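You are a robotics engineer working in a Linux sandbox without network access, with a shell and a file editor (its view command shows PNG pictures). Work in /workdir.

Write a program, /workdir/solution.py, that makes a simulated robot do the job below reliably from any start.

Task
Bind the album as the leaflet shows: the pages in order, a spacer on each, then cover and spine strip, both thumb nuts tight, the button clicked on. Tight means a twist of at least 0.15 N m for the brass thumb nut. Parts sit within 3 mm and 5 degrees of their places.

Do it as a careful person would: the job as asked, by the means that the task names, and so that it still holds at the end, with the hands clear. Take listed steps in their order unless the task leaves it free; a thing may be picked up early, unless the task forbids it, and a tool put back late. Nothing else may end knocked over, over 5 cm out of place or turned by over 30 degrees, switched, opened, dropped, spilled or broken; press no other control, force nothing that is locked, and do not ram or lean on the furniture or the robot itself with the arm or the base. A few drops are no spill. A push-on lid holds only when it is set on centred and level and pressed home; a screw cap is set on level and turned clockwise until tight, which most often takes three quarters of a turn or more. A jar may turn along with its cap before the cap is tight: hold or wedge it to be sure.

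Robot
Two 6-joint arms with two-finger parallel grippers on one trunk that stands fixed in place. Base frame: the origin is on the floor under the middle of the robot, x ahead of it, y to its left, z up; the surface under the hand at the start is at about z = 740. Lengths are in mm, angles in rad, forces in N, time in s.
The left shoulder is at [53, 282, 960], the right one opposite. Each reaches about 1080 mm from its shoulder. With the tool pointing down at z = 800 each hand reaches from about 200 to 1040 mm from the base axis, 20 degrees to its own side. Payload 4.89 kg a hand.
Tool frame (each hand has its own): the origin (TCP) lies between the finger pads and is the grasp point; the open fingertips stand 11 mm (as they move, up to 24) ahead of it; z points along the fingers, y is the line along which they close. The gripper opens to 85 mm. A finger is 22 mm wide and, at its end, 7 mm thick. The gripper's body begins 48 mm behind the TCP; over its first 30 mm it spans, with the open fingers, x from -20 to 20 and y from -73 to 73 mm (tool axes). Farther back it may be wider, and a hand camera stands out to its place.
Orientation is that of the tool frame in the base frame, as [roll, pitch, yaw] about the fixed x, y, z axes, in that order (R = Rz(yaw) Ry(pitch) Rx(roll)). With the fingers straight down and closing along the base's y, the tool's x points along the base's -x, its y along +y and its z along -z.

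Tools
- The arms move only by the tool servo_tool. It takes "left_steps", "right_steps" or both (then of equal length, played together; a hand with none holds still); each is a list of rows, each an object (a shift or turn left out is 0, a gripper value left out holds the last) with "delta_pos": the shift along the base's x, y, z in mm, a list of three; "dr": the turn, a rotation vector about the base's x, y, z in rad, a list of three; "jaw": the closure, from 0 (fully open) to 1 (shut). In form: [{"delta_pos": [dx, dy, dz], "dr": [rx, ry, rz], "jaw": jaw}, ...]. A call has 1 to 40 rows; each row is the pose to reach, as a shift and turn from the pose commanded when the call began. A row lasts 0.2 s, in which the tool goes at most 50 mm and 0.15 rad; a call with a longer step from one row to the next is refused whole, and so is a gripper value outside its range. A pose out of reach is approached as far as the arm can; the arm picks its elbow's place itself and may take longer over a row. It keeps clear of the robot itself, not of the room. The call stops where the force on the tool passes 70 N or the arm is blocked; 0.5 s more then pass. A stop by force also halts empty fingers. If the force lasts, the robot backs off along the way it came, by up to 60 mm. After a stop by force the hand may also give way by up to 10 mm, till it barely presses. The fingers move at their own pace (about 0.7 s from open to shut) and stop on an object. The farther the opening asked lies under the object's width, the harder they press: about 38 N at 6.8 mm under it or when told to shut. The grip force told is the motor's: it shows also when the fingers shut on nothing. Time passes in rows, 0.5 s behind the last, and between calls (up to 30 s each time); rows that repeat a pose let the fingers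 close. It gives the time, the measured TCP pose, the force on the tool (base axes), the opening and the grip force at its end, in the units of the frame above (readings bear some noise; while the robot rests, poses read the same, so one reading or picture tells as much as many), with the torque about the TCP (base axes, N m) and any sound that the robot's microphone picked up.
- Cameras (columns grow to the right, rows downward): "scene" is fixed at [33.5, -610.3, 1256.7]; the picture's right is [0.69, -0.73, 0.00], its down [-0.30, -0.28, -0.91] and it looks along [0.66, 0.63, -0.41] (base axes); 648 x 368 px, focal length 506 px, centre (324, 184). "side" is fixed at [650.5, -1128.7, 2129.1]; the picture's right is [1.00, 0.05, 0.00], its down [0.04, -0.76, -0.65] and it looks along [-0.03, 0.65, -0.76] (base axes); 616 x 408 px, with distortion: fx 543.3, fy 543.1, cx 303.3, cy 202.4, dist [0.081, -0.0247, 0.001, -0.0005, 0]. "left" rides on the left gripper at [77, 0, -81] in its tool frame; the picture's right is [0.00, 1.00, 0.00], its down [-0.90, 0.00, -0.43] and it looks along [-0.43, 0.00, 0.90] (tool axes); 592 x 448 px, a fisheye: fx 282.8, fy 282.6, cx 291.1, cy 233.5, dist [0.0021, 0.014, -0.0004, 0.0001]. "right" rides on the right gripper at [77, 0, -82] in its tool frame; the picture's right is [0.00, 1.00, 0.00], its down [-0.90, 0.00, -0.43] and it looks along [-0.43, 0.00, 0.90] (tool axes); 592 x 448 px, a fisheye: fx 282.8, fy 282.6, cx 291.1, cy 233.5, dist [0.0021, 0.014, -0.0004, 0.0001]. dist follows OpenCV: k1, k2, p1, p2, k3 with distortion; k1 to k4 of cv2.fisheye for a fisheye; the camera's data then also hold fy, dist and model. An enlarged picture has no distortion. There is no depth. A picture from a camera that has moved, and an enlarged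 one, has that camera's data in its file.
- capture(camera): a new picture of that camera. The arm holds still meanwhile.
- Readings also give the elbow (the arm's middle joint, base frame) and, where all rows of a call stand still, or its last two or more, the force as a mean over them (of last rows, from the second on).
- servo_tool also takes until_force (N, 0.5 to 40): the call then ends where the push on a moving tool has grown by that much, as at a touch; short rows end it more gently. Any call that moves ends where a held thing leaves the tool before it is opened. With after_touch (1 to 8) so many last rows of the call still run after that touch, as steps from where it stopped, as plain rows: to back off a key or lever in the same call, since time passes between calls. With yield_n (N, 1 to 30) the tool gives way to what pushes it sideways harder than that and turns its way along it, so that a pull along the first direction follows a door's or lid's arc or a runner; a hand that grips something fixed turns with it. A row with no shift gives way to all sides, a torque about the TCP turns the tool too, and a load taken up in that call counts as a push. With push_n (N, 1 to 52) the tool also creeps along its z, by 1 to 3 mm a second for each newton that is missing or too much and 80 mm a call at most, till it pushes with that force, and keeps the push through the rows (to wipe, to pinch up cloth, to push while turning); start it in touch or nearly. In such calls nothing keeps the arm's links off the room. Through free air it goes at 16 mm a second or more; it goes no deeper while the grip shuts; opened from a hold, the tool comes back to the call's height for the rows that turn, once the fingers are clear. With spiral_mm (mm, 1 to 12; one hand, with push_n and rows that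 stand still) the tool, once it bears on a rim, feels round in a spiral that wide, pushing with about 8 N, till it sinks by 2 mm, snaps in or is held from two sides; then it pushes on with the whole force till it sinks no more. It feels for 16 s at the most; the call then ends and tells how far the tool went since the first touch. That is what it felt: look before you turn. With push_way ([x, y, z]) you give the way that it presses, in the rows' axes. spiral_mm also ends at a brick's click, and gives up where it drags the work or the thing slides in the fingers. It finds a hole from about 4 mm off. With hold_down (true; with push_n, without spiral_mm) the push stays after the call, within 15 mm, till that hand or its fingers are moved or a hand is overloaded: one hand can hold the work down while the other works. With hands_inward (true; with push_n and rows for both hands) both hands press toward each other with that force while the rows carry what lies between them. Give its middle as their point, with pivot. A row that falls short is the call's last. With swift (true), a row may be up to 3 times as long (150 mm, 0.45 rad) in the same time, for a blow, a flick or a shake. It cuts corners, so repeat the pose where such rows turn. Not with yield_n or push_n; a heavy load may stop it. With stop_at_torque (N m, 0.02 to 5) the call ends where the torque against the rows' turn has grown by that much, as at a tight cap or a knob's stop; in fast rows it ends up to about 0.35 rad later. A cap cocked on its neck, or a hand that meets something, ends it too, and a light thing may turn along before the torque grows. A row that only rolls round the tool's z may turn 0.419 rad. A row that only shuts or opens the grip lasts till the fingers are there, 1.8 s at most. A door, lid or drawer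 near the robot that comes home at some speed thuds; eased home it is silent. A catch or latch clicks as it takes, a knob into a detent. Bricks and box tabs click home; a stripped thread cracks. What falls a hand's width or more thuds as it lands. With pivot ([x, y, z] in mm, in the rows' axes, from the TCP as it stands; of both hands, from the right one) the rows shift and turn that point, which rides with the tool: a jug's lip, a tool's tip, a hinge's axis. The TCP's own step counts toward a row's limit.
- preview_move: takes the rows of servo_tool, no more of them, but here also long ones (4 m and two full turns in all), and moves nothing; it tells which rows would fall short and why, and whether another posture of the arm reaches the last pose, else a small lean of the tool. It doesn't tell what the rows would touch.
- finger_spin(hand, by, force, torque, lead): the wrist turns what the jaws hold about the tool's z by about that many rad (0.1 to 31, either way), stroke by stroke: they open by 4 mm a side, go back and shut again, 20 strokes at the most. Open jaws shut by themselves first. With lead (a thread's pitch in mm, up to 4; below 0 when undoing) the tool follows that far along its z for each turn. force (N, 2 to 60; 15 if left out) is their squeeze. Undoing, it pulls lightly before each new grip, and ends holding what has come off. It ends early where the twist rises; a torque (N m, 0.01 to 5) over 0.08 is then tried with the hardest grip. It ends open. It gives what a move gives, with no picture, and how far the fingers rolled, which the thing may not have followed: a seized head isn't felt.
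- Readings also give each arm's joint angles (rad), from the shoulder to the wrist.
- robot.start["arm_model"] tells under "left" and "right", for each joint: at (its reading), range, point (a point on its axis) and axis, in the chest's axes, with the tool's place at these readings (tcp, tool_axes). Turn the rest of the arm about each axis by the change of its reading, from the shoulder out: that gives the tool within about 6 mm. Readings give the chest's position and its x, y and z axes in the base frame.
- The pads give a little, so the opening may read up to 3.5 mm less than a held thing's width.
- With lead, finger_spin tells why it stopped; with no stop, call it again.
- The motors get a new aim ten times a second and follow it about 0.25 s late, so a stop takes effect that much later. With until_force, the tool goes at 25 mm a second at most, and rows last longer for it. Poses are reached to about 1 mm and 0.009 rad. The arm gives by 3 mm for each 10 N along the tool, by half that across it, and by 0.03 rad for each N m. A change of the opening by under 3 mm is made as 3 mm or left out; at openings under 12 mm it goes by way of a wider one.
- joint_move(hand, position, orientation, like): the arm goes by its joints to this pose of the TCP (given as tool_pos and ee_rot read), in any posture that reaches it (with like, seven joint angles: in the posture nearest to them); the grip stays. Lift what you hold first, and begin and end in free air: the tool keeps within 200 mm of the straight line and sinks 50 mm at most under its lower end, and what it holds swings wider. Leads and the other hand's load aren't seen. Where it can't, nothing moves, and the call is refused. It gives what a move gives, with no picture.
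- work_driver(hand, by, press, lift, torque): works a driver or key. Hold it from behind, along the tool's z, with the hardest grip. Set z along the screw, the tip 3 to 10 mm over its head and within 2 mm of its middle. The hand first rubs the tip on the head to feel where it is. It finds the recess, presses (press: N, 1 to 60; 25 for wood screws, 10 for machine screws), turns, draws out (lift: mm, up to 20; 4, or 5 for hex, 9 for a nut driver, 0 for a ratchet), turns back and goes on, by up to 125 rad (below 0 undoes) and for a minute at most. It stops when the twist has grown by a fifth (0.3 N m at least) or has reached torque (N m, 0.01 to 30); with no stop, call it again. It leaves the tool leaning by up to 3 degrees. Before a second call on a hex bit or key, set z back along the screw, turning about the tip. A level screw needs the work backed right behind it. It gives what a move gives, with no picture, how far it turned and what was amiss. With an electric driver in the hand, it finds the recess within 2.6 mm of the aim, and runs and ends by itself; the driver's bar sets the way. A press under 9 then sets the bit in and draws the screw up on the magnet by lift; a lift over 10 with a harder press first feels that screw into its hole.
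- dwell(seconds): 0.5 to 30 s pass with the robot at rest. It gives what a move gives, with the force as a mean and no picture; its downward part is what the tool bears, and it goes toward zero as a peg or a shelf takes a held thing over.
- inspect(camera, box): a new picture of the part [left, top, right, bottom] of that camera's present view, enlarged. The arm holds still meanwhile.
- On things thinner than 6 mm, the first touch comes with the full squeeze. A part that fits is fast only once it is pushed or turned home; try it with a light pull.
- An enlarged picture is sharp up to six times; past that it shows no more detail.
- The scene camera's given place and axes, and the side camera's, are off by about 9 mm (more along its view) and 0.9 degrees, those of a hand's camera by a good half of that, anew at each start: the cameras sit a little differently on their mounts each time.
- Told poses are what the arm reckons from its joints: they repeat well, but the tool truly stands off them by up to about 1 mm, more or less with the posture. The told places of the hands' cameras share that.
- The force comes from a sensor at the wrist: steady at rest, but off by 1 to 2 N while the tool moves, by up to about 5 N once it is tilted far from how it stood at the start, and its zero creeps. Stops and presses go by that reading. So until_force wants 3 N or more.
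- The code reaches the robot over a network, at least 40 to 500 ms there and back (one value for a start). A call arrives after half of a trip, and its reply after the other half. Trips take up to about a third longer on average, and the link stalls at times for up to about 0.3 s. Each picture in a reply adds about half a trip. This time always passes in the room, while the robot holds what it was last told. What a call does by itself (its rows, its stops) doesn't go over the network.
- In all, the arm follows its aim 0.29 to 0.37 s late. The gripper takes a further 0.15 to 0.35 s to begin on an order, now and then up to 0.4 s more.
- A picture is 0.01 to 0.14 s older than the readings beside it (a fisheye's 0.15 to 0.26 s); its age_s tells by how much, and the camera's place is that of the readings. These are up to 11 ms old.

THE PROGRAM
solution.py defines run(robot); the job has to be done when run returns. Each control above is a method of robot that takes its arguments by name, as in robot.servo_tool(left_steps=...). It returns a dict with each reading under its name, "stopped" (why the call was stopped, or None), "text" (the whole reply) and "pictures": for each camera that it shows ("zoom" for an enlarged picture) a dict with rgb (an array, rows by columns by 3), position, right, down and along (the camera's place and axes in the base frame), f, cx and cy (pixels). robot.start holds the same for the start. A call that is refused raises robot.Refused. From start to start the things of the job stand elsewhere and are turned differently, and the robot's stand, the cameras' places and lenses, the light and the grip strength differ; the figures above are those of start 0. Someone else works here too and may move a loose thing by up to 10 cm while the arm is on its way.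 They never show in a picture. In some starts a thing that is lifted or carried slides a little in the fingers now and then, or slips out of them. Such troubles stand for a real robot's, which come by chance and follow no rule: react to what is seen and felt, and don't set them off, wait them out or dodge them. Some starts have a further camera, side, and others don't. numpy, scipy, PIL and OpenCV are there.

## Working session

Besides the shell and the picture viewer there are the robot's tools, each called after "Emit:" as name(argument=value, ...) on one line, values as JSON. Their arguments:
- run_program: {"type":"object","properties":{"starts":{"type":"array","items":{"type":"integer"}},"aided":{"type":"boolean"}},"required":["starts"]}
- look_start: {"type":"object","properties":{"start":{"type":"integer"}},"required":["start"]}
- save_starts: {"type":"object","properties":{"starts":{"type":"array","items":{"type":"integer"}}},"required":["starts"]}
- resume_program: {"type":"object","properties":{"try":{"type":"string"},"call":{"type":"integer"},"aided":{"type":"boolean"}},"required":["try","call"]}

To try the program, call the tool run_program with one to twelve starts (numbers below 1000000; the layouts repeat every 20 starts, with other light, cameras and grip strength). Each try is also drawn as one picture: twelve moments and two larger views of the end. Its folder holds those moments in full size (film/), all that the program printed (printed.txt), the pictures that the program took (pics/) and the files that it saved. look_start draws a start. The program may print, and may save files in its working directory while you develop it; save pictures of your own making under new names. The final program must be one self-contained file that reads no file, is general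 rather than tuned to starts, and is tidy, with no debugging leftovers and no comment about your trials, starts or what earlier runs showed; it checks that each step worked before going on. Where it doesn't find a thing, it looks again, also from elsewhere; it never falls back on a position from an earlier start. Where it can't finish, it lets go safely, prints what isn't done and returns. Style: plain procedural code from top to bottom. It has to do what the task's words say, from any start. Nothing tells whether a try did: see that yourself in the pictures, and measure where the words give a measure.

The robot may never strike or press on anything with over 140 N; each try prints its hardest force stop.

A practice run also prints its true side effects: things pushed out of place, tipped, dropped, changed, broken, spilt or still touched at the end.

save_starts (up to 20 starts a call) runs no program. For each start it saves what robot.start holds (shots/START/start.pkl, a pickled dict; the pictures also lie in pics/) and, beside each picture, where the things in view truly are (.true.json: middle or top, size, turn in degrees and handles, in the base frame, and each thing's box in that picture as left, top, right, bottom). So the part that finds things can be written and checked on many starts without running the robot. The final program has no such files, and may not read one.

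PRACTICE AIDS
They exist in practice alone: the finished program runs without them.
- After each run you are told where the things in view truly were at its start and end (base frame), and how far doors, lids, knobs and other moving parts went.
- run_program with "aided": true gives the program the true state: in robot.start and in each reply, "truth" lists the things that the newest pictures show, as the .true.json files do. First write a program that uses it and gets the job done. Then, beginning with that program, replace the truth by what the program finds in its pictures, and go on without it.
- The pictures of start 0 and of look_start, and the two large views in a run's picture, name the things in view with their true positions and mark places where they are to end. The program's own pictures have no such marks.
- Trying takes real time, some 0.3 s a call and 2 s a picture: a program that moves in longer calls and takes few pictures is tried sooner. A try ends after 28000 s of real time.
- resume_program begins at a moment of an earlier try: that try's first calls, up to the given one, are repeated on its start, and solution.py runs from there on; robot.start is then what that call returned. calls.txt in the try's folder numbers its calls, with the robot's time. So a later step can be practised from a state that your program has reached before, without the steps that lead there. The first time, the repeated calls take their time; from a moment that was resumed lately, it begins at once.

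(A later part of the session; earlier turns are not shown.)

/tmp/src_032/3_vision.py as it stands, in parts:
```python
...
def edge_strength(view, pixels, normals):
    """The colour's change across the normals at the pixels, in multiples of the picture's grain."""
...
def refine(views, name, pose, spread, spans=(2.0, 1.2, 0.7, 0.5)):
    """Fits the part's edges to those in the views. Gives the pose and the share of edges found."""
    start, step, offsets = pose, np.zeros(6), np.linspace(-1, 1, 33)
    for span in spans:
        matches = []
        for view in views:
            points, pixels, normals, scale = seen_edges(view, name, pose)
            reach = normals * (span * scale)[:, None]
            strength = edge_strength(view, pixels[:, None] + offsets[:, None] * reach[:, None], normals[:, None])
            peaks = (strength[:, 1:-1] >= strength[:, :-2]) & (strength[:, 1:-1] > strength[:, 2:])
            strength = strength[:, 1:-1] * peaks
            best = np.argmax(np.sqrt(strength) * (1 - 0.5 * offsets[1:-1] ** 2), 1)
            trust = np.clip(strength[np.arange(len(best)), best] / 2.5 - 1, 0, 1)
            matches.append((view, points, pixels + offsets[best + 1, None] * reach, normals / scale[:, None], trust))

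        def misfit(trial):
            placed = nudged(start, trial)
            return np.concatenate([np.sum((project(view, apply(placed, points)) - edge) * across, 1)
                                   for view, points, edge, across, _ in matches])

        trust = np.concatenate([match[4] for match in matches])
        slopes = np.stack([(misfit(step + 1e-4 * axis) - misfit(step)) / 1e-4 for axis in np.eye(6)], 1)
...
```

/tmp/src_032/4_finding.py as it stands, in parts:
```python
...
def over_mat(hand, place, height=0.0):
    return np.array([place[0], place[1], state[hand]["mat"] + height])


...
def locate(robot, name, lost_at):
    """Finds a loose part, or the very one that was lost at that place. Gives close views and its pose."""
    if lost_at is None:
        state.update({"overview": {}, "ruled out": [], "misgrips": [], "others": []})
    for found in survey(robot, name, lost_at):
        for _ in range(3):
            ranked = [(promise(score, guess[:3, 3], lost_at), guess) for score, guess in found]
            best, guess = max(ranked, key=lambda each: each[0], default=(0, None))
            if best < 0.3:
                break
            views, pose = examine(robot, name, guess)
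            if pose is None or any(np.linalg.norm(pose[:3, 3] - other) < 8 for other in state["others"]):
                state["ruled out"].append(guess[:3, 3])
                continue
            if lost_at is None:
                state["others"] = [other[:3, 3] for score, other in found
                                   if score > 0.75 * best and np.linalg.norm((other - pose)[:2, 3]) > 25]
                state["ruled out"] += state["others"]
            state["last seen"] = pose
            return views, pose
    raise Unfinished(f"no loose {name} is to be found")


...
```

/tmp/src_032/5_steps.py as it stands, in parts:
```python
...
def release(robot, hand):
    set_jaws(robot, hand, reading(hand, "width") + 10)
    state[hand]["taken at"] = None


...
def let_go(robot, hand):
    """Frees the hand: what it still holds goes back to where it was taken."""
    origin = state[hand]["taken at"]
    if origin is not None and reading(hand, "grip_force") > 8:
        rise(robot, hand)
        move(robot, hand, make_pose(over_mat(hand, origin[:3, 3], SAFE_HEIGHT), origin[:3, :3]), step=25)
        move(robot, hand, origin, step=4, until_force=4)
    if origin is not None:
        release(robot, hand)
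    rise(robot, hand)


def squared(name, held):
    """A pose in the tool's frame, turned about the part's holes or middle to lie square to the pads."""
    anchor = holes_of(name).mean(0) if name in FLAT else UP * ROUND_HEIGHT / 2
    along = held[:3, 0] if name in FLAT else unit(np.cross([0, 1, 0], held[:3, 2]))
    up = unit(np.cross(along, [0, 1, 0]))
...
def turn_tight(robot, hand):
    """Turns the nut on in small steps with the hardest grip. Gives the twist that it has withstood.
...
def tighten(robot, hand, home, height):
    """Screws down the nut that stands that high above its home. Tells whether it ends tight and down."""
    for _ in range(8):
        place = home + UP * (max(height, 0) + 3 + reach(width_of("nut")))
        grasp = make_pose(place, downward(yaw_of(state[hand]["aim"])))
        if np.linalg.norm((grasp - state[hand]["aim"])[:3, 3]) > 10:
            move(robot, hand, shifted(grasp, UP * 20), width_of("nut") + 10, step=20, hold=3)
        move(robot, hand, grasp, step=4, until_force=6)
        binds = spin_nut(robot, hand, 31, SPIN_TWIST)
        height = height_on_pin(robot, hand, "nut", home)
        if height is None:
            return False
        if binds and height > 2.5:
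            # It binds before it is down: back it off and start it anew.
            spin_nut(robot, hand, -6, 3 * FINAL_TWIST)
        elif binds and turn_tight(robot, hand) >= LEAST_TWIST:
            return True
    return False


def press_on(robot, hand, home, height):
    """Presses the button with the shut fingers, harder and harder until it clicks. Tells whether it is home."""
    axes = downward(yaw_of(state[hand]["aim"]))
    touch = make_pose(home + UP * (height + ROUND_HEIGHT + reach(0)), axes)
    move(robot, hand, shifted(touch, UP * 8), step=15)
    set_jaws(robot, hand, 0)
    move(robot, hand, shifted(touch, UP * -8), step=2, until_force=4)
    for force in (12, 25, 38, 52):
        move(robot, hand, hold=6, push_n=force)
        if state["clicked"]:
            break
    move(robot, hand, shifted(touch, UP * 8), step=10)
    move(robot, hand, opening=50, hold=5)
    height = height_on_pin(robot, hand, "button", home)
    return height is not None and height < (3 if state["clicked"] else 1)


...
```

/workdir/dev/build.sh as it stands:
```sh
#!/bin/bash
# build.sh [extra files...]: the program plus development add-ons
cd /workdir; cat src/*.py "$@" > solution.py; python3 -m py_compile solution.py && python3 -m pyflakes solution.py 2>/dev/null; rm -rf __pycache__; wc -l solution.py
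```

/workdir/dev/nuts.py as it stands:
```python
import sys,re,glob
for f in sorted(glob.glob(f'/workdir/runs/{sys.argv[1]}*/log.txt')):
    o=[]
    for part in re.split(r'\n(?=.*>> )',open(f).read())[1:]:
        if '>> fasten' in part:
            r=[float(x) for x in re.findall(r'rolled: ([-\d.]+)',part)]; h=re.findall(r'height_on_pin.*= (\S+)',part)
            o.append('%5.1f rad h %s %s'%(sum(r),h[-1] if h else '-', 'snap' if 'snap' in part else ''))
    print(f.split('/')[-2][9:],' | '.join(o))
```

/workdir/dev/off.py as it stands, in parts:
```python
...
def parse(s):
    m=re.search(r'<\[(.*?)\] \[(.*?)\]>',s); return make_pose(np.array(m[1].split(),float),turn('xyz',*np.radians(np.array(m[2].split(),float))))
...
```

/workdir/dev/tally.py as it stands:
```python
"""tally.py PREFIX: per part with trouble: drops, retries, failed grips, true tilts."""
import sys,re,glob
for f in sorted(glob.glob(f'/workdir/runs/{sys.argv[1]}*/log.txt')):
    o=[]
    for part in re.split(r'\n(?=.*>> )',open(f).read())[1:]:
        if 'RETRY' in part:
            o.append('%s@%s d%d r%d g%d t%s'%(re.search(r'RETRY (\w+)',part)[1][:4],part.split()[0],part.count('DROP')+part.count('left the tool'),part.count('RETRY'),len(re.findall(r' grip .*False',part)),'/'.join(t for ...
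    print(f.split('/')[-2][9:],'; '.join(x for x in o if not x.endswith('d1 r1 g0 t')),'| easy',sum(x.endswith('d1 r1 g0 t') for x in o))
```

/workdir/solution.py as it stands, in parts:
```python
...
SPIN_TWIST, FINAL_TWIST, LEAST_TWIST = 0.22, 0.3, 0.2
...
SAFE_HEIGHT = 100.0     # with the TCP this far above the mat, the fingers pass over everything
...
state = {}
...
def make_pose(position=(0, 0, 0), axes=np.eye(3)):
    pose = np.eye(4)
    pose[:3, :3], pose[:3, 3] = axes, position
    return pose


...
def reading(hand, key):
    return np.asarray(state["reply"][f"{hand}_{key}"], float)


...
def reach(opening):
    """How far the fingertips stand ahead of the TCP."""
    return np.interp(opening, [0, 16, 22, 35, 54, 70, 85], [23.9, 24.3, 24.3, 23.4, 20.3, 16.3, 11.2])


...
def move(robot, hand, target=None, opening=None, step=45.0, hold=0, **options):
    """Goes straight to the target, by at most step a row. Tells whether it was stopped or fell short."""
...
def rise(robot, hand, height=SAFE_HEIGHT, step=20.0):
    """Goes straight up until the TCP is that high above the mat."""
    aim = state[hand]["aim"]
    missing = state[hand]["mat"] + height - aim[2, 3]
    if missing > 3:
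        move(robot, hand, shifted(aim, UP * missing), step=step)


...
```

Emit:
run_program(starts=[57,70,71,72,73,74,75,76,77,78,79], aided=true)

```text
start 57: the program ran to its end; ended at 1198 s after 519 calls; force stops 0; side effects: none; picture: runs/033_start57/film.png
truly, at the start (base frame, mm): green album page middle [733.0, 295.0, 762.0], turned -90.0 degrees; kraft spacer middle [733.0, -280.0, 761.0], turned -90.0 degrees; pink album page middle [628.0, 95.0, 762.0], turned -90.0 degrees; kraft spacer middle [733.0, -327.0, 761.0], turned -90.0 degrees; yellow album page middle [761.0, 145.0, 762.0], turned -90.0 degrees; kraft spacer middle [733.0, -374.0, 761.0], turned -90.0 degrees; blue album page middle [628.0, 195.0, 762.0], turned -90.0 degrees; kraft spacer middle [761.0, -233.0, 761.0], turned -90.0 degrees; album front cover middle [628.0, -155.0, 764.0], turned -90.0 degrees; red spine strip middle [628.0, -230.0, 760.0], turned -90.0 degrees; brass thumb nut middle [771.0, -41.0, 755.0], turned 122.0 degrees; brass thumb nut middle [788.0, 44.0, 755.0], turned 96.0 degrees; ivory cover button middle [780.0, -91.0, 755.0], turned 155.0 degrees; album back cover middle [603.0, -30.0, 783.0], turned -90.0 degrees; album project board middle [673.0, -30.0, 752.0], turned -90.0 degrees; album leaflet middle [945.0, 11.0, 873.0], turned -89.0 degrees
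truly, at the end (base frame, mm): green album page middle [604.0, -30.0, 767.0], turned -90.0 degrees; kraft spacer middle [603.0, -11.0, 781.0], turned -90.0 degrees; pink album page middle [603.0, -30.0, 774.0], turned -89.0 degrees; kraft spacer middle [604.0, -11.0, 775.0], turned -90.0 degrees; yellow album page middle [604.0, -30.0, 780.0], turned -89.0 degrees; kraft spacer middle [604.0, -11.0, 768.0], turned -89.0 degrees; blue album page middle [603.0, -30.0, 787.0], turned -90.0 degrees; kraft spacer middle [603.0, -11.0, 788.0], turned -90.0 degrees; album front cover middle [603.0, -30.0, 795.0], turned -90.0 degrees; red spine strip middle [603.0, -11.0, 794.0], turned -90.0 degrees; brass thumb nut middle [564.0, -11.0, 802.0], turned 38.0 degrees; brass thumb nut middle [644.0, -11.0, 802.0], turned 22.0 degrees; ivory cover button middle [598.0, -38.0, 799.0], turned -114.0 degrees; album back cover middle [604.0, -30.0, 783.0], turned -90.0 degrees; album project board middle [673.0, -30.0, 752.0], turned -90.0 degrees; album leaflet middle [945.0, 11.0, 873.0], turned -89.0 degrees
The album is bound.
 519 1198.3 END real 1815 s, cpu 46 s ; retries: 1

start 70: the program ran to its end; ended at 1314 s after 530 calls; force stops 0; side effects: none; picture: runs/033_start70/film.png
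truly, at the start (base frame, mm): green album page middle [783.0, 295.0, 762.0], turned -90.0 degrees; kraft spacer middle [783.0, -280.0, 761.0], turned -90.0 degrees; pink album page middle [678.0, 95.0, 762.0], turned -90.0 degrees; kraft spacer middle [783.0, -327.0, 761.0], turned -90.0 degrees; yellow album page middle [811.0, 145.0, 762.0], turned -90.0 degrees; kraft spacer middle [783.0, -374.0, 761.0], turned -90.0 degrees; blue album page middle [678.0, 195.0, 762.0], turned -90.0 degrees; kraft spacer middle [811.0, -233.0, 761.0], turned -90.0 degrees; album front cover middle [678.0, -155.0, 764.0], turned -90.0 degrees; red spine strip middle [678.0, -230.0, 760.0], turned -90.0 degrees; brass thumb nut middle [700.0, -98.0, 755.0], turned -112.0 degrees; brass thumb nut middle [856.0, -187.0, 755.0], turned 102.0 degrees; ivory cover button middle [826.0, 69.0, 755.0], turned 151.0 degrees; album back cover middle [653.0, -30.0, 783.0], turned -90.0 degrees; album project board middle [723.0, -30.0, 752.0], turned -90.0 degrees
truly, at the end (base frame, mm): green album page middle [653.0, -30.0, 767.0], turned -91.0 degrees; kraft spacer middle [653.0, -11.0, 768.0], turned -91.0 degrees; pink album page middle [652.0, -31.0, 774.0], turned -91.0 degrees; kraft spacer middle [653.0, -11.0, 781.0], turned -90.0 degrees; yellow album page middle [653.0, -30.0, 780.0], turned -90.0 degrees; kraft spacer middle [653.0, -12.0, 775.0], turned -91.0 degrees; blue album page middle [652.0, -30.0, 786.0], turned -90.0 degrees; kraft spacer middle [652.0, -11.0, 788.0], turned -90.0 degrees; album front cover middle [652.0, -30.0, 795.0], turned -90.0 degrees; red spine strip middle [652.0, -11.0, 794.0], turned -90.0 degrees; brass thumb nut middle [693.0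, -12.0, 802.0], turned -111.0 degrees; brass thumb nut middle [613.0, -11.0, 802.0], turned 6.0 degrees; ivory cover button middle [647.0, -38.0, 799.0], turned 61.0 degrees; album project board middle [723.0, -30.0, 752.0], turned -90.0 degrees; album back cover middle [653.0, -30.0, 783.0], turned -91.0 degrees; album leaflet middle [994.0, -68.0, 873.0], turned -89.0 degrees
The album is bound.
 530 1313.6 END real 2139 s, cpu 47 s ; retries: 1

start 71: the program ran to its end; ended at 1046 s after 515 calls; force stops 0; side effects: none; picture: runs/033_start71/film.png
truly, at the start (base frame, mm): green album page middle [683.0, 295.0, 762.0], turned -90.0 degrees; kraft spacer middle [683.0, -280.0, 761.0], turned -90.0 degrees; pink album page middle [578.0, 95.0, 762.0], turned -90.0 degrees; kraft spacer middle [683.0, -327.0, 761.0], turned -90.0 degrees; yellow album page middle [711.0, 145.0, 762.0], turned -90.0 degrees; kraft spacer middle [683.0, -374.0, 761.0], turned -90.0 degrees; blue album page middle [578.0, 195.0, 762.0], turned -90.0 degrees; kraft spacer middle [711.0, -233.0, 761.0], turned -90.0 degrees; album front cover middle [578.0, -155.0, 764.0], turned -90.0 degrees; red spine strip middle [578.0, -230.0, 760.0], turned -90.0 degrees; brass thumb nut middle [599.0, -101.0, 755.0], turned 87.0 degrees; brass thumb nut middle [683.0, 32.0, 755.0], turned -35.0 degrees; ivory cover button middle [654.0, -74.0, 755.0], turned -146.0 degrees; album back cover middle [553.0, -30.0, 783.0], turned -90.0 degrees; album project board middle [623.0, -30.0, 752.0], turned -90.0 degrees; album leaflet middle [893.0, -16.0, 873.0], turned -90.0 degrees
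truly, at the end (base frame, mm): green album page middle [552.0, -31.0, 767.0], turned -90.0 degrees; kraft spacer middle [552.0, -11.0, 768.0], turned -90.0 degrees; pink album page middle [552.0, -30.0, 774.0], turned -90.0 degrees; kraft spacer middle [552.0, -12.0, 775.0], turned -90.0 degrees; yellow album page middle [552.0, -30.0, 780.0], turned -90.0 degrees; kraft spacer middle [552.0, -11.0, 781.0], turned -90.0 degrees; blue album page middle [552.0, -30.0, 786.0], turned -90.0 degrees; kraft spacer middle [552.0, -11.0, 788.0], turned -90.0 degrees; album front cover middle [551.0, -30.0, 795.0], turned -90.0 degrees; red spine strip middle [551.0, -11.0, 794.0], turned -90.0 degrees; brass thumb nut middle [592.0, -12.0, 802.0], turned 75.0 degrees; brass thumb nut middle [512.0, -12.0, 802.0], turned -125.0 degrees; ivory cover button middle [546.0, -38.0, 799.0], turned -61.0 degrees; album project board middle [623.0, -30.0, 752.0], turned -90.0 degrees; album back cover middle [552.0, -31.0, 783.0], turned -90.0 degrees; album leaflet middle [893.0, -16.0, 873.0], turned -90.0 degrees
The album is bound.
 515 1046.2 END real 1706 s, cpu 47 s ; retries: 1

start 72: the program ran to its end; ended at 1107 s after 559 calls; force stops 0; side effects: none; picture: runs/033_start72/film.png
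truly, at the start (base frame, mm): green album page middle [683.0, 295.0, 762.0], turned -90.0 degrees; kraft spacer middle [683.0, -280.0, 761.0], turned -90.0 degrees; pink album page middle [578.0, 95.0, 762.0], turned -90.0 degrees; kraft spacer middle [683.0, -327.0, 761.0], turned -90.0 degrees; yellow album page middle [711.0, 145.0, 762.0], turned -90.0 degrees; kraft spacer middle [683.0, -374.0, 761.0], turned -90.0 degrees; blue album page middle [578.0, 195.0, 762.0], turned -90.0 degrees; kraft spacer middle [711.0, -233.0, 761.0], turned -90.0 degrees; album front cover middle [578.0, -155.0, 764.0], turned -90.0 degrees; red spine strip middle [578.0, -230.0, 760.0], turned -90.0 degrees; brass thumb nut middle [729.0, -9.0, 755.0], turned 121.0 degrees; brass thumb nut middle [682.0, -194.0, 755.0], turned 93.0 degrees; ivory cover button middle [723.0, -119.0, 755.0], turned -27.0 degrees; album back cover middle [553.0, -30.0, 783.0], turned -90.0 degrees; album project board middle [623.0, -30.0, 752.0], turned -90.0 degrees
truly, at the end (base frame, mm): green album page middle [553.0, -30.0, 767.0], turned -91.0 degrees; kraft spacer middle [554.0, -11.0, 768.0], turned -91.0 degrees; pink album page middle [553.0, -30.0, 774.0], turned -91.0 degrees; kraft spacer middle [553.0, -11.0, 781.0], turned -91.0 degrees; yellow album page middle [553.0, -30.0, 780.0], turned -91.0 degrees; kraft spacer middle [554.0, -11.0, 775.0], turned -91.0 degrees; blue album page middle [552.0, -30.0, 786.0], turned -91.0 degrees; kraft spacer middle [553.0, -11.0, 788.0], turned -91.0 degrees; album front cover middle [552.0, -30.0, 795.0], turned -91.0 degrees; red spine strip middle [552.0, -11.0, 794.0], turned -91.0 degrees; brass thumb nut middle [513.0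, -10.0, 802.0], turned 25.0 degrees; brass thumb nut middle [593.0, -11.0, 802.0], turned 5.0 degrees; ivory cover button middle [547.0, -37.0, 799.0], turned 62.0 degrees; album project board middle [623.0, -30.0, 752.0], turned -90.0 degrees; album back cover middle [553.0, -30.0, 783.0], turned -91.0 degrees; album leaflet middle [893.0, -30.0, 873.0], turned -90.0 degrees
The album is bound.
 559 1107.2 END real 1729 s, cpu 47 s ; retries: 1

start 73: the program ran to its end; ended at 1073 s after 490 calls; force stops 0; side effects: none; picture: runs/033_start73/film.png
truly, at the start (base frame, mm): green album page middle [733.0, 295.0, 762.0], turned -90.0 degrees; kraft spacer middle [733.0, -280.0, 761.0], turned -90.0 degrees; pink album page middle [628.0, 95.0, 762.0], turned -90.0 degrees; kraft spacer middle [733.0, -327.0, 761.0], turned -90.0 degrees; yellow album page middle [761.0, 145.0, 762.0], turned -90.0 degrees; kraft spacer middle [733.0, -374.0, 761.0], turned -90.0 degrees; blue album page middle [628.0, 195.0, 762.0], turned -90.0 degrees; kraft spacer middle [761.0, -233.0, 761.0], turned -90.0 degrees; album front cover middle [628.0, -155.0, 764.0], turned -90.0 degrees; red spine strip middle [628.0, -230.0, 760.0], turned -90.0 degrees; brass thumb nut middle [809.0, -161.0, 755.0], turned 45.0 degrees; brass thumb nut middle [731.0, -27.0, 755.0], turned -99.0 degrees; ivory cover button middle [776.0, 23.0, 755.0], turned 45.0 degrees; album back cover middle [603.0, -30.0, 783.0], turned -90.0 degrees; album project board middle [673.0, -30.0, 752.0], turned -90.0 degrees
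truly, at the end (base frame, mm): green album page middle [603.0, -30.0, 767.0], turned -91.0 degrees; kraft spacer middle [603.0, -11.0, 775.0], turned -90.0 degrees; pink album page middle [603.0, -30.0, 774.0], turned -90.0 degrees; kraft spacer middle [604.0, -11.0, 768.0], turned -91.0 degrees; yellow album page middle [603.0, -30.0, 780.0], turned -91.0 degrees; kraft spacer middle [603.0, -11.0, 781.0], turned -91.0 degrees; blue album page middle [603.0, -30.0, 786.0], turned -90.0 degrees; kraft spacer middle [603.0, -11.0, 788.0], turned -91.0 degrees; album front cover middle [603.0, -30.0, 795.0], turned -91.0 degrees; red spine strip middle [603.0, -11.0, 794.0], turned -91.0 degrees; brass thumb nut middle [564.0, -10.0, 802.0], turned -53.0 degrees; brass thumb nut middle [644.0, -12.0, 802.0], turned -174.0 degrees; ivory cover button middle [598.0, -38.0, 799.0], turned -45.0 degrees; album project board middle [673.0, -30.0, 752.0], turned -90.0 degrees; album back cover middle [603.0, -30.0, 783.0], turned -91.0 degrees; album leaflet middle [947.0, -47.0, 873.0], turned -90.0 degrees
The album is bound.
 490 1073.2 END real 1714 s, cpu 46 s ; retries: 0

start 74: the program ran to its end; ended at 1195 s after 479 calls; force stops 0; side effects: none; picture: runs/033_start74/film.png
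truly, at the start (base frame, mm): green album page middle [683.0, 295.0, 762.0], turned -90.0 degrees; kraft spacer middle [683.0, -280.0, 761.0], turned -90.0 degrees; pink album page middle [578.0, 95.0, 762.0], turned -90.0 degrees; kraft spacer middle [683.0, -327.0, 761.0], turned -90.0 degrees; yellow album page middle [711.0, 145.0, 762.0], turned -90.0 degrees; kraft spacer middle [683.0, -374.0, 761.0], turned -90.0 degrees; blue album page middle [578.0, 195.0, 762.0], turned -90.0 degrees; kraft spacer middle [711.0, -233.0, 761.0], turned -90.0 degrees; album front cover middle [578.0, -155.0, 764.0], turned -90.0 degrees; red spine strip middle [578.0, -230.0, 760.0], turned -90.0 degrees; brass thumb nut middle [731.0, 52.0, 755.0], turned 151.0 degrees; brass thumb nut middle [769.0, -136.0, 755.0], turned 92.0 degrees; ivory cover button middle [749.0, 93.0, 755.0], turned 94.0 degrees; album back cover middle [553.0, -30.0, 783.0], turned -90.0 degrees; album project board middle [623.0, -30.0, 752.0], turned -90.0 degrees
truly, at the end (base frame, mm): green album page middle [552.0, -31.0, 767.0], turned -90.0 degrees; kraft spacer middle [553.0, -12.0, 775.0], turned -90.0 degrees; pink album page middle [552.0, -31.0, 774.0], turned -90.0 degrees; kraft spacer middle [552.0, -11.0, 768.0], turned -90.0 degrees; yellow album page middle [553.0, -31.0, 780.0], turned -90.0 degrees; kraft spacer middle [552.0, -12.0, 781.0], turned -90.0 degrees; blue album page middle [552.0, -30.0, 786.0], turned -90.0 degrees; kraft spacer middle [552.0, -11.0, 788.0], turned -90.0 degrees; album front cover middle [551.0, -30.0, 795.0], turned -90.0 degrees; red spine strip middle [551.0, -11.0, 794.0], turned -90.0 degrees; brass thumb nut middle [592.0, -11.0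, 802.0], turned 96.0 degrees; brass thumb nut middle [512.0, -11.0, 802.0], turned 8.0 degrees; ivory cover button middle [546.0, -38.0, 799.0], turned 5.0 degrees; album back cover middle [552.0, -30.0, 783.0], turned -90.0 degrees; album project board middle [623.0, -30.0, 752.0], turned -90.0 degrees; album leaflet middle [893.0, -30.0, 873.0], turned -90.0 degrees
The album is bound.
 479 1195.1 END real 1812 s, cpu 45 s ; retries: 0

start 75: the program ran to its end; ended at 1380 s after 588 calls; force stops 0; side effects: none; picture: runs/033_start75/film.png
truly, at the start (base frame, mm): green album page middle [733.0, 345.0, 762.0], turned -90.0 degrees; kraft spacer middle [733.0, -230.0, 761.0], turned -90.0 degrees; pink album page middle [628.0, 145.0, 762.0], turned -90.0 degrees; kraft spacer middle [733.0, -277.0, 761.0], turned -90.0 degrees; yellow album page middle [761.0, 195.0, 762.0], turned -90.0 degrees; kraft spacer middle [733.0, -324.0, 761.0], turned -90.0 degrees; blue album page middle [628.0, 245.0, 762.0], turned -90.0 degrees; kraft spacer middle [761.0, -183.0, 761.0], turned -90.0 degrees; album front cover middle [628.0, -105.0, 764.0], turned -90.0 degrees; red spine strip middle [628.0, -180.0, 760.0], turned -90.0 degrees; brass thumb nut middle [772.0, 0.0, 755.0], turned 45.0 degrees; brass thumb nut middle [721.0, -114.0, 755.0], turned -61.0 degrees; ivory cover button middle [685.0, -43.0, 755.0], turned 161.0 degrees; album back cover middle [603.0, 20.0, 783.0], turned -90.0 degrees; album project board middle [673.0, 20.0, 752.0], turned -90.0 degrees; album leaflet middle [942.0, 35.0, 873.0], turned -90.0 degrees
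truly, at the end (base frame, mm): green album page middle [602.0, 19.0, 767.0], turned -90.0 degrees; kraft spacer middle [603.0, 38.0, 768.0], turned -90.0 degrees; pink album page middle [602.0, 19.0, 774.0], turned -90.0 degrees; kraft spacer middle [603.0, 39.0, 775.0], turned -90.0 degrees; yellow album page middle [603.0, 20.0, 780.0], turned -90.0 degrees; kraft spacer middle [602.0, 39.0, 781.0], turned -90.0 degrees; blue album page middle [602.0, 19.0, 786.0], turned -90.0 degrees; kraft spacer middle [603.0, 38.0, 788.0], turned -90.0 degrees; album front cover middle [602.0, 19.0, 795.0], turned -90.0 degrees; red spine strip middle [602.0, 38.0, 794.0], turned -90.0 degrees; brass thumb nut middle [563.0, 39.0, 802.0], turned -42.0 degrees; brass thumb nut middle [643.0, 38.0, 802.0], turned -83.0 degrees; ivory cover button middle [597.0, 11.0, 799.0], turned -145.0 degrees; album project board middle [673.0, 20.0, 752.0], turned -90.0 degrees; album back cover middle [603.0, 20.0, 783.0], turned -90.0 degrees; album leaflet middle [942.0, 35.0, 873.0], turned -90.0 degrees
The album is bound.
 588 1379.8 END real 1937 s, cpu 83 s ; retries: 5

start 76: the program ran to its end; ended at 1070 s after 470 calls; force stops 0; side effects: none; picture: runs/033_start76/film.png
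truly, at the start (base frame, mm): green album page middle [783.0, 345.0, 762.0], turned -90.0 degrees; kraft spacer middle [783.0, -230.0, 761.0], turned -90.0 degrees; pink album page middle [678.0, 145.0, 762.0], turned -90.0 degrees; kraft spacer middle [783.0, -277.0, 761.0], turned -90.0 degrees; yellow album page middle [811.0, 195.0, 762.0], turned -90.0 degrees; kraft spacer middle [783.0, -324.0, 761.0], turned -90.0 degrees; blue album page middle [678.0, 245.0, 762.0], turned -90.0 degrees; kraft spacer middle [811.0, -183.0, 761.0], turned -90.0 degrees; album front cover middle [678.0, -105.0, 764.0], turned -90.0 degrees; red spine strip middle [678.0, -180.0, 760.0], turned -90.0 degrees; brass thumb nut middle [868.0, -75.0, 755.0], turned -22.0 degrees; brass thumb nut middle [818.0, 44.0, 755.0], turned 72.0 degrees; ivory cover button middle [813.0, 135.0, 755.0], turned -5.0 degrees; album back cover middle [653.0, 20.0, 783.0], turned -90.0 degrees; album project board middle [723.0, 20.0, 752.0], turned -90.0 degrees
truly, at the end (base frame, mm): green album page middle [652.0, 19.0, 767.0], turned -90.0 degrees; kraft spacer middle [653.0, 38.0, 781.0], turned -90.0 degrees; pink album page middle [653.0, 19.0, 774.0], turned -90.0 degrees; kraft spacer middle [652.0, 38.0, 768.0], turned -90.0 degrees; yellow album page middle [653.0, 20.0, 780.0], turned -90.0 degrees; kraft spacer middle [653.0, 38.0, 775.0], turned -90.0 degrees; blue album page middle [653.0, 19.0, 787.0], turned -90.0 degrees; kraft spacer middle [653.0, 38.0, 788.0], turned -90.0 degrees; album front cover middle [652.0, 20.0, 795.0], turned -90.0 degrees; red spine strip middle [652.0, 38.0, 794.0], turned -90.0 degrees; brass thumb nut middle [612.0, 38.0, 802.0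], turned -3.0 degrees; brass thumb nut middle [692.0, 38.0, 802.0], turned -112.0 degrees; ivory cover button middle [647.0, 12.0, 799.0], turned -105.0 degrees; album project board middle [723.0, 20.0, 752.0], turned -90.0 degrees; album back cover middle [652.0, 19.0, 783.0], turned -90.0 degrees; album leaflet middle [993.0, 20.0, 873.0], turned -90.0 degrees
The album is bound.
 470 1070.1 END real 1623 s, cpu 46 s ; retries: 0

start 77: the program ran to its end; ended at 1169 s after 545 calls; force stops 0; side effects: none; picture: runs/033_start77/film.png
truly, at the start (base frame, mm): green album page middle [733.0, 295.0, 762.0], turned -90.0 degrees; kraft spacer middle [733.0, -280.0, 761.0], turned -90.0 degrees; pink album page middle [628.0, 95.0, 762.0], turned -90.0 degrees; kraft spacer middle [733.0, -327.0, 761.0], turned -90.0 degrees; yellow album page middle [761.0, 145.0, 762.0], turned -90.0 degrees; kraft spacer middle [733.0, -374.0, 761.0], turned -90.0 degrees; blue album page middle [628.0, 195.0, 762.0], turned -90.0 degrees; kraft spacer middle [761.0, -233.0, 761.0], turned -90.0 degrees; album front cover middle [628.0, -155.0, 764.0], turned -90.0 degrees; red spine strip middle [628.0, -230.0, 760.0], turned -90.0 degrees; brass thumb nut middle [771.0, -41.0, 755.0], turned 122.0 degrees; brass thumb nut middle [788.0, 44.0, 755.0], turned 96.0 degrees; ivory cover button middle [780.0, -91.0, 755.0], turned 155.0 degrees; album back cover middle [603.0, -30.0, 783.0], turned -90.0 degrees; album project board middle [673.0, -30.0, 752.0], turned -90.0 degrees
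truly, at the end (base frame, mm): green album page middle [603.0, -30.0, 767.0], turned -90.0 degrees; kraft spacer middle [603.0, -12.0, 768.0], turned -90.0 degrees; pink album page middle [603.0, -30.0, 774.0], turned -90.0 degrees; kraft spacer middle [602.0, -11.0, 781.0], turned -90.0 degrees; yellow album page middle [602.0, -30.0, 780.0], turned -90.0 degrees; kraft spacer middle [602.0, -11.0, 775.0], turned -90.0 degrees; blue album page middle [602.0, -30.0, 786.0], turned -90.0 degrees; kraft spacer middle [602.0, -11.0, 788.0], turned -90.0 degrees; album front cover middle [602.0, -30.0, 795.0], turned -90.0 degrees; red spine strip middle [602.0, -11.0, 794.0], turned -90.0 degrees; brass thumb nut middle [563.0, -11.0, 802.0], turned 22.0 degrees; brass thumb nut middle [643.0, -12.0, 802.0], turned 27.0 degrees; ivory cover button middle [597.0, -38.0, 799.0], turned -127.0 degrees; album project board middle [673.0, -30.0, 752.0], turned -90.0 degrees; album back cover middle [603.0, -31.0, 783.0], turned -90.0 degrees; album leaflet middle [945.0, 11.0, 873.0], turned -89.0 degrees
The album is bound.
 545 1168.9 END real 1856 s, cpu 49 s ; retries: 2

start 78: the program ran to its end; ended at 1020 s after 497 calls; force stops 0; side effects: none; picture: runs/033_start78/film.png
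truly, at the start (base frame, mm): green album page middle [683.0, 295.0, 762.0], turned -90.0 degrees; kraft spacer middle [683.0, -280.0, 761.0], turned -90.0 degrees; pink album page middle [578.0, 95.0, 762.0], turned -90.0 degrees; kraft spacer middle [683.0, -327.0, 761.0], turned -90.0 degrees; yellow album page middle [711.0, 145.0, 762.0], turned -90.0 degrees; kraft spacer middle [683.0, -374.0, 761.0], turned -90.0 degrees; blue album page middle [578.0, 195.0, 762.0], turned -90.0 degrees; kraft spacer middle [711.0, -233.0, 761.0], turned -90.0 degrees; album front cover middle [578.0, -155.0, 764.0], turned -90.0 degrees; red spine strip middle [578.0, -230.0, 760.0], turned -90.0 degrees; brass thumb nut middle [674.0, -45.0, 755.0], turned 139.0 degrees; brass thumb nut middle [762.0, -45.0, 755.0], turned -8.0 degrees; ivory cover button middle [719.0, 83.0, 755.0], turned 126.0 degrees; album back cover middle [553.0, -30.0, 783.0], turned -90.0 degrees; album project board middle [623.0, -30.0, 752.0], turned -90.0 degrees; album leaflet middle [896.0, -22.0, 873.0], turned -91.0 degrees
truly, at the end (base frame, mm): green album page middle [553.0, -30.0, 767.0], turned -90.0 degrees; kraft spacer middle [553.0, -11.0, 768.0], turned -90.0 degrees; pink album page middle [553.0, -30.0, 774.0], turned -90.0 degrees; kraft spacer middle [553.0, -11.0, 775.0], turned -90.0 degrees; yellow album page middle [553.0, -30.0, 780.0], turned -90.0 degrees; kraft spacer middle [553.0, -11.0, 781.0], turned -90.0 degrees; blue album page middle [553.0, -30.0, 786.0], turned -90.0 degrees; kraft spacer middle [553.0, -11.0, 788.0], turned -90.0 degrees; album front cover middle [553.0, -30.0, 795.0], turned -90.0 degrees; red spine strip middle [553.0, -11.0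, 794.0], turned -90.0 degrees; brass thumb nut middle [593.0, -12.0, 802.0], turned 63.0 degrees; brass thumb nut middle [513.0, -11.0, 802.0], turned -106.0 degrees; ivory cover button middle [548.0, -38.0, 799.0], turned 36.0 degrees; album project board middle [623.0, -30.0, 752.0], turned -90.0 degrees; album back cover middle [553.0, -30.0, 783.0], turned -91.0 degrees; album leaflet middle [896.0, -22.0, 873.0], turned -91.0 degrees
The album is bound.
 497 1020.4 END real 1728 s, cpu 46 s ; retries: 1

start 79: the program ran to its end; ended at 1015 s after 463 calls; force stops 0; side effects: none; picture: runs/033_start79/film.png
truly, at the start (base frame, mm): green album page middle [683.0, 295.0, 762.0], turned -90.0 degrees; kraft spacer middle [683.0, -280.0, 761.0], turned -90.0 degrees; pink album page middle [578.0, 95.0, 762.0], turned -90.0 degrees; kraft spacer middle [683.0, -327.0, 761.0], turned -90.0 degrees; yellow album page middle [711.0, 145.0, 762.0], turned -90.0 degrees; kraft spacer middle [683.0, -374.0, 761.0], turned -90.0 degrees; blue album page middle [578.0, 195.0, 762.0], turned -90.0 degrees; kraft spacer middle [711.0, -233.0, 761.0], turned -90.0 degrees; album front cover middle [578.0, -155.0, 764.0], turned -90.0 degrees; red spine strip middle [578.0, -230.0, 760.0], turned -90.0 degrees; brass thumb nut middle [742.0, 59.0, 755.0], turned 66.0 degrees; brass thumb nut middle [682.0, 19.0, 755.0], turned -62.0 degrees; ivory cover button middle [699.0, 62.0, 755.0], turned 69.0 degrees; album back cover middle [553.0, -30.0, 783.0], turned -90.0 degrees; album project board middle [623.0, -30.0, 752.0], turned -90.0 degrees
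truly, at the end (base frame, mm): green album page middle [553.0, -30.0, 767.0], turned -91.0 degrees; kraft spacer middle [552.0, -11.0, 781.0], turned -90.0 degrees; pink album page middle [553.0, -30.0, 774.0], turned -90.0 degrees; kraft spacer middle [553.0, -12.0, 768.0], turned -91.0 degrees; yellow album page middle [552.0, -30.0, 780.0], turned -90.0 degrees; kraft spacer middle [553.0, -11.0, 775.0], turned -90.0 degrees; blue album page middle [552.0, -30.0, 786.0], turned -91.0 degrees; kraft spacer middle [552.0, -11.0, 788.0], turned -91.0 degrees; album front cover middle [552.0, -30.0, 795.0], turned -91.0 degrees; red spine strip middle [552.0, -11.0, 794.0], turned -91.0 degrees; brass thumb nut middle [593.0, -12.0, 802.0], turned -4.0 degrees; brass thumb nut middle [513.0, -11.0, 802.0], turned -145.0 degrees; ivory cover button middle [547.0, -38.0, 799.0], turned -21.0 degrees; album project board middle [623.0, -30.0, 752.0], turned -90.0 degrees; album back cover middle [553.0, -30.0, 783.0], turned -91.0 degrees; album leaflet middle [893.0, -30.0, 873.0], turned -90.0 degrees
The album is bound.
 463 1015.0 END real 1531 s, cpu 44 s ; retries: 0
```

```bash
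cd /workdir; dev/build.sh; python3 dev/tally.py 033; python3 dev/nuts.py 033
```

```text
1467 solution.py
57 spac@241 d0 r1 g0 t | easy 0
70 spac@232 d0 r1 g0 t | easy 0
71  | easy 1
72 spac@238 d0 r1 g0 t | easy 0
73  | easy 0
74  | easy 0
75 nut@321 d2 r5 g0 t90/90/180/90 | easy 0
76  | easy 0
77 spac@229 d0 r1 g0 t; butt@499 d0 r1 g1 t | easy 0
78 nut@385 d0 r1 g1 t | easy 0
79  | easy 0
57  38.1 rad h -1.04  |  38.2 rad h -1.13  |   0.0 rad h -0.82 snap
70  37.7 rad h -1.06  |  38.1 rad h -1.24  |   0.0 rad h -0.91 snap
71  38.3 rad h -0.53  |  38.0 rad h -1.08  |   0.0 rad h -0.87 snap
72  38.5 rad h -0.31  |  37.7 rad h -0.71  |   0.0 rad h -1.54 snap
73  37.8 rad h -0.82  |  38.3 rad h -1.22  |   0.0 rad h -0.23 snap
74  37.7 rad h -0.77  |  38.0 rad h 0.10  |   0.0 rad h -0.71 snap
75  37.7 rad h -0.38  |  38.0 rad h -0.37  |   0.0 rad h -1.24 snap
76  33.6 rad h -0.12  |  37.7 rad h -0.34  |   0.0 rad h -0.60 snap
77  38.1 rad h -1.04  |  38.2 rad h -1.01  |   0.0 rad h -0.84 snap
78  37.9 rad h -0.73  |  38.1 rad h -1.62  |   0.0 rad h -0.56 snap
79  37.7 rad h -0.89  |  37.7 rad h -1.13  |   0.0 rad h -0.67 snap
```

```bash
cd /workdir; for f in runs/033_start*/log.txt; do echo $(echo $f | cut -c15-16) $(grep -o "turn_tight.*" $f | awk '{print $NF}'); done; grep -n "finger_spin\|twists\|turn_tight\|height_on_pin\|set_on" runs/033_start76/log.txt | cut -c1-260; echo; for s in 57 70 72 77; do grep -B7 "RETRY spacer" runs/033_start$s/log.txt | cut -c1-190; echo; done
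```

```text
57 0.30 0.32
70 0.30 0.28
71 0.32 0.31
72 0.29 0.31
73 0.30 0.30
74 0.31 0.31
75 0.30 0.32
76 0.34 0.31
77 0.31 0.31
78 0.32 0.31
79 0.30 0.31
240: 343  582.2  set_on left nut = [693.1 37.7 797.5]
241: 345  583.3     * finger_spin left {'by': 31, 'torque': 0.22, 'lead': 0.8} [693.6, 38.3, 822.8] F [-0.3, 0.1, -0.4] w 32.5 0.0 ['fingers rolled: 18.675', 'strokes: 7']
243: 346  647.3   height_on_pin left nut = 1.66
244: 348  648.9     * finger_spin left {'by': 31, 'torque': 0.22, 'lead': 0.8} [692.6, 38.4, 823.8] F [0.2, 0.0, -0.3] w 32.5 0.1 ['fingers rolled: 14.975', 'strokes: 7', 'stopped: the twist at the wrist rose to the torque asked for']
246: 349  718.3   height_on_pin left nut = -0.12
247: 364  738.0    twists 5 4 -1 -6 5 18 27 28 29 34 38 34 [693.0, 37.6, 823.9]
248: 365  742.2   turn_tight left = 0.34
267: 393  792.9  set_on right nut = [612.9 39.3 800.8]
268: 395  794.0     * finger_spin right {'by': 31, 'torque': 0.22, 'lead': 0.8} [613.0, 39.4, 826.4] F [1.1, 0.7, 0.4] w 32.5 0.1 ['fingers rolled: 17.802', 'strokes: 7']
270: 396  858.0   height_on_pin right nut = 1.35
271: 398  859.6     * finger_spin right {'by': 31, 'torque': 0.22, 'lead': 0.8} [613.3, 38.9, 823.9] F [0.4, 1.1, 0.2] w 32.5 0.0 ['fingers rolled: 15.708', 'strokes: 6']
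273: 399  922.2   height_on_pin right nut = -0.66
274: 401  923.8     * finger_spin right {'by': 31, 'torque': 0.22, 'lead': 0.8} [612.8, 39.1, 824.4] F [0.8, 0.0, 1.3] w 32.5 0.0 ['fingers rolled: 4.189', 'strokes: 4', 'stopped: the twist at the wrist rose to the torque asked for']
276: 402  959.5   height_on_pin right nut = -0.34
277: 432  993.3    twists 3 3 -2 -1 2 15 15 17 18 21 24 18 23 23 19 23 21 25 28 25 25 26 30 27 32 29 29 [613.0, 39.4, 824.4]
278: 433  998.1   turn_tight right = 0.31
293: 458 1046.8  set_on left button = [647.6 11.7 794. ]
298: 466 1061.8   height_on_pin left button = -0.60

 259  468.8    measure_flat (v87) spacer = (<[602.81 -10.22 817.53] [0.3 0.3 0.7]>,0.85)
 259  468.8   measure_held right spacer = <[ 0.01 0.09 19.78] [180. 0.2 180. ]>
 262  473.0    measure_flat (v88) spacer = (<[604.03 -10.62 795.58] [0.1 0.1 0.7]>,0.86)
 262  473.0   measure_held right spacer = <[-0.1 0.09 20.02] [180. 0.4 179.9]>
 263  475.6  thread right 7 = True
 266  479.2  measure_round (v89) posts = (<[603.46 -29.54 761.06] [-0. 0. 0.4]>,0.97)
 266  479.2  measure_flat (v89) spacer = (<[604.11 -10.48 793.21] [0.2 0. 0.8]>,0.98)
 266  479.2  !! RETRY spacer [604.  -10.8 815. ]

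 250  497.7    measure_flat (v84) spacer = (<[653.27 -10.86 819.78] [-0.9 0.7 -0. ]>,0.91)
 250  497.7   measure_held right spacer = <[ 1.26 0.21 18.52] [ 180. -0.8 -179.9]>
 253  502.2    measure_flat (v85) spacer = (<[654.31 -10.61 797.12] [-0.2 -0.4 -0.1]>,0.84)
 253  502.2   measure_held right spacer = <[ 1.16 0.21 18.56] [ 180. -0.7 -179.9]>
 254  505.1  thread right 7 = True
 257  509.1  measure_round (v86) posts = (<[654.04 -29.72 761.97] [-0. 0. -0.1]>,0.96)
 257  509.1  measure_flat (v86) spacer = (<[654.58 -10.74 794.77] [ 0. 0.2 -0. ]>,0.93)
 257  509.1  !! RETRY spacer [655.1 -10.8 815.6]

 256  391.2    measure_flat (v86) spacer = (<[551.59 -11.73 818.5 ] [ 0.1 0.7 -0. ]>,0.92)
 256  391.2   measure_held right spacer = <[ 0.59 -0.22 18.7 ] [ 180. -0.9 -179.8]>
 259  394.3    measure_flat (v87) spacer = (<[552.62 -11.63 796.05] [-0. -0.3 -0.1]>,0.86)
 259  394.3   measure_held right spacer = <[ 0.35 -0.21 18.95] [ 180. -0.8 -179.8]>
 260  396.4  thread right 7 = True
 263  399.7  measure_round (v88) posts = (<[552.2 -30.21 761.06] [-0. -0. -0.]>,0.92)
 263  399.7  measure_flat (v88) spacer = (<[553.15 -11.24 792.67] [ 0.2 -0.1 -0. ]>,0.93)
 263  399.7  !! RETRY spacer [552.6 -11.4 814.9]

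 247  419.3    measure_flat (v83) spacer = (<[602.09 -10.53 818.85] [ 0.4 0.2 -0.1]>,0.84)
 247  419.3   measure_held right spacer = <[ 0.57 0.03 20.05] [ 180. -0.4 -180. ]>
 250  423.0    measure_flat (v84) spacer = (<[603.72 -10.45 795.34] [-0.4 -0.4 -0.1]>,0.87)
 250  423.0   measure_held right spacer = <[ 0.4 0.03 20.35] [ 180. -0.2 -179.9]>
 251  425.5  thread right 7 = True
 254  428.9  measure_round (v85) posts = (<[603.06 -29.64 761.82] [-0. 0. 0.1]>,0.97)
 254  428.9  measure_flat (v85) spacer = (<[603.92 -10.51 793.39] [ 0.4 -0.2 -0.1]>,0.93)
 254  428.9  !! RETRY spacer [603.8 -10.3 815.9]
```

```bash
cd /workdir; python3 - <<'E'
def sub(p,a,b):
    s=open(p).read(); assert s.count(a)==1,(p,a,s.count(a)); open(p,'w').write(s.replace(a,b))
S='/workdir/src/5_steps.py'; F='/workdir/src/4_finding.py'; V='/workdir/src/3_vision.py'
sub(S,'''    if origin is not None and reading(hand, "grip_force") > 8:
        rise(robot, hand)
        move(robot, hand, make_pose(over_mat(hand, origin[:3, 3], SAFE_HEIGHT), origin[:3, :3]), step=25)
        move(robot, hand, origin, step=4, until_force=4)
    if origin is not None:
        release(robot, hand)
''','''    if origin is not None:
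        if reading(hand, "grip_force") > 8:
            rise(robot, hand)
            move(robot, hand, make_pose(over_mat(hand, origin[:3, 3], SAFE_HEIGHT), origin[:3, :3]), step=25)
            move(robot, hand, origin, step=4, until_force=4)
        else:
            print(f"A part has slipped out of the {hand} hand.")
        release(robot, hand)
''')
sub(S,'''        elif binds and turn_tight(robot, hand) >= LEAST_TWIST:
            return True
''','''        elif binds:
            twist = turn_tight(robot, hand)
            if twist >= LEAST_TWIST:
                print(f"The nut is tight, at {twist:.2f} N m.")
                return True
''')
sub(S,'''        if state["clicked"]:
            break
''','''        if state["clicked"]:
            print("The button has clicked.")
            break
''')
sub(F,'''"misgrips": [], "others": []})
''','''"misgrips": [], "others": []})
    else:
        print(f"The {name} is not in place yet: looking for it again.")
''')
sub(V,'''            reach = normals * (span * scale)[:, None]
            strength = edge_strength(view, pixels[:, None] + offsets[:, None] * reach[:, None], normals[:, None])''','''            sweep = normals * (span * scale)[:, None]
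            strength = edge_strength(view, pixels[:, None] + offsets[:, None] * sweep[:, None], normals[:, None])''')
sub(V,'offsets[best + 1, None] * reach,','offsets[best + 1, None] * sweep,')
E
dev/build.sh; diff /tmp/solution_032.py solution.py | grep -c '^[<>]'; awk 'length>120 {print FNR": "length}' solution.py; grep -n -B3 "^# -----" solution.py | cut -c1-90; python3 -m pycodestyle --max-line-length=120 solution.py 2>&1 | head; grep -n "truth\|open(\|pickle\|imwrite\|import " solution.py
python3 - <<'E'
import ast,re
s=open('/workdir/solution.py').read(); t=ast.parse(s)
names=[n.name for n in t.body if isinstance(n,(ast.FunctionDef,ast.ClassDef))]+[x.id for n in t.body if isinstance(n,ast.Assign) for tt in n.targets for x in ast.walk(tt) if isinstance(x,ast.Name)]
print('unused:',[n for n in names if len(re.findall(r'\b%s\b'%n,s))<2])
E
```

```text
1475 solution.py
26
65-    """The job cannot be taken any further."""
66-
67-
68:# ---------------------------------------------------------------- poses
--
120-    return turn("ZY", yaw, pitch) @ np.diag([-1.0, 1, -1])
121-
122-
123:# ---------------------------------------------------------------- moving
--
202-        raise Unfinished(f"the {hand} hand met something on its way")
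203-    return photograph(robot, hand, points)
204-
205:# ---------------------------------------------------------------- pictures
--
291-    return np.linalg.norm(across, axis=-1)
292-
293-
294:# ---------------------------------------------------------------- what the parts look
--
398-    return patches + [(spine, colour, 0.45)]
399-
400-
401:# ---------------------------------------------------------------- finding and measuri
--
579-    return mount_at(result.x), result.x[7], np.sqrt(np.mean(result.fun ** 2))
580-
581-
582:# ---------------------------------------------------------------- looking for the par
--
823-    return view
824-
825-
826:# ---------------------------------------------------------------- getting ready
--
898-            raise Unfinished(f"the {hand} hand's camera cannot make out the parts")
899-
900-
901:# ---------------------------------------------------------------- holding
--
1122-    return squared(name, np.linalg.inv(view["tool"]) @ pose) if support > 0.6 else he
1123-
1124-
1125:# ---------------------------------------------------------------- pages, spacers, co
--
1268-    state["album seen by"] = None
1269-
1270-
1271:# ---------------------------------------------------------------- nuts and button
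--
1449-    raise Unfinished(f"the {name} does not go home")
1450-
1451-
1452:# ---------------------------------------------------------------- the job
python3.13: No module named pycodestyle
6:import re
8:import cv2
9:import numpy as np
10:from scipy.optimize import least_squares
11:from scipy.spatial.transform import Rotation
unused: []
```

```bash
cd /workdir; sed -i '1i\\' src/3_vision.py; dev/build.sh; sed -n 201,208p solution.py; cp solution.py /tmp/solution_034.py; rm -rf /tmp/src_034; cp -r src /tmp/src_034
```

```text
1476 solution.py
    if move(robot, hand, make_pose(place, downward(yaw)), OPEN, hold=2):
        raise Unfinished(f"the {hand} hand met something on its way")
    return photograph(robot, hand, points)


# ---------------------------------------------------------------- pictures

def told_camera(picture):
```

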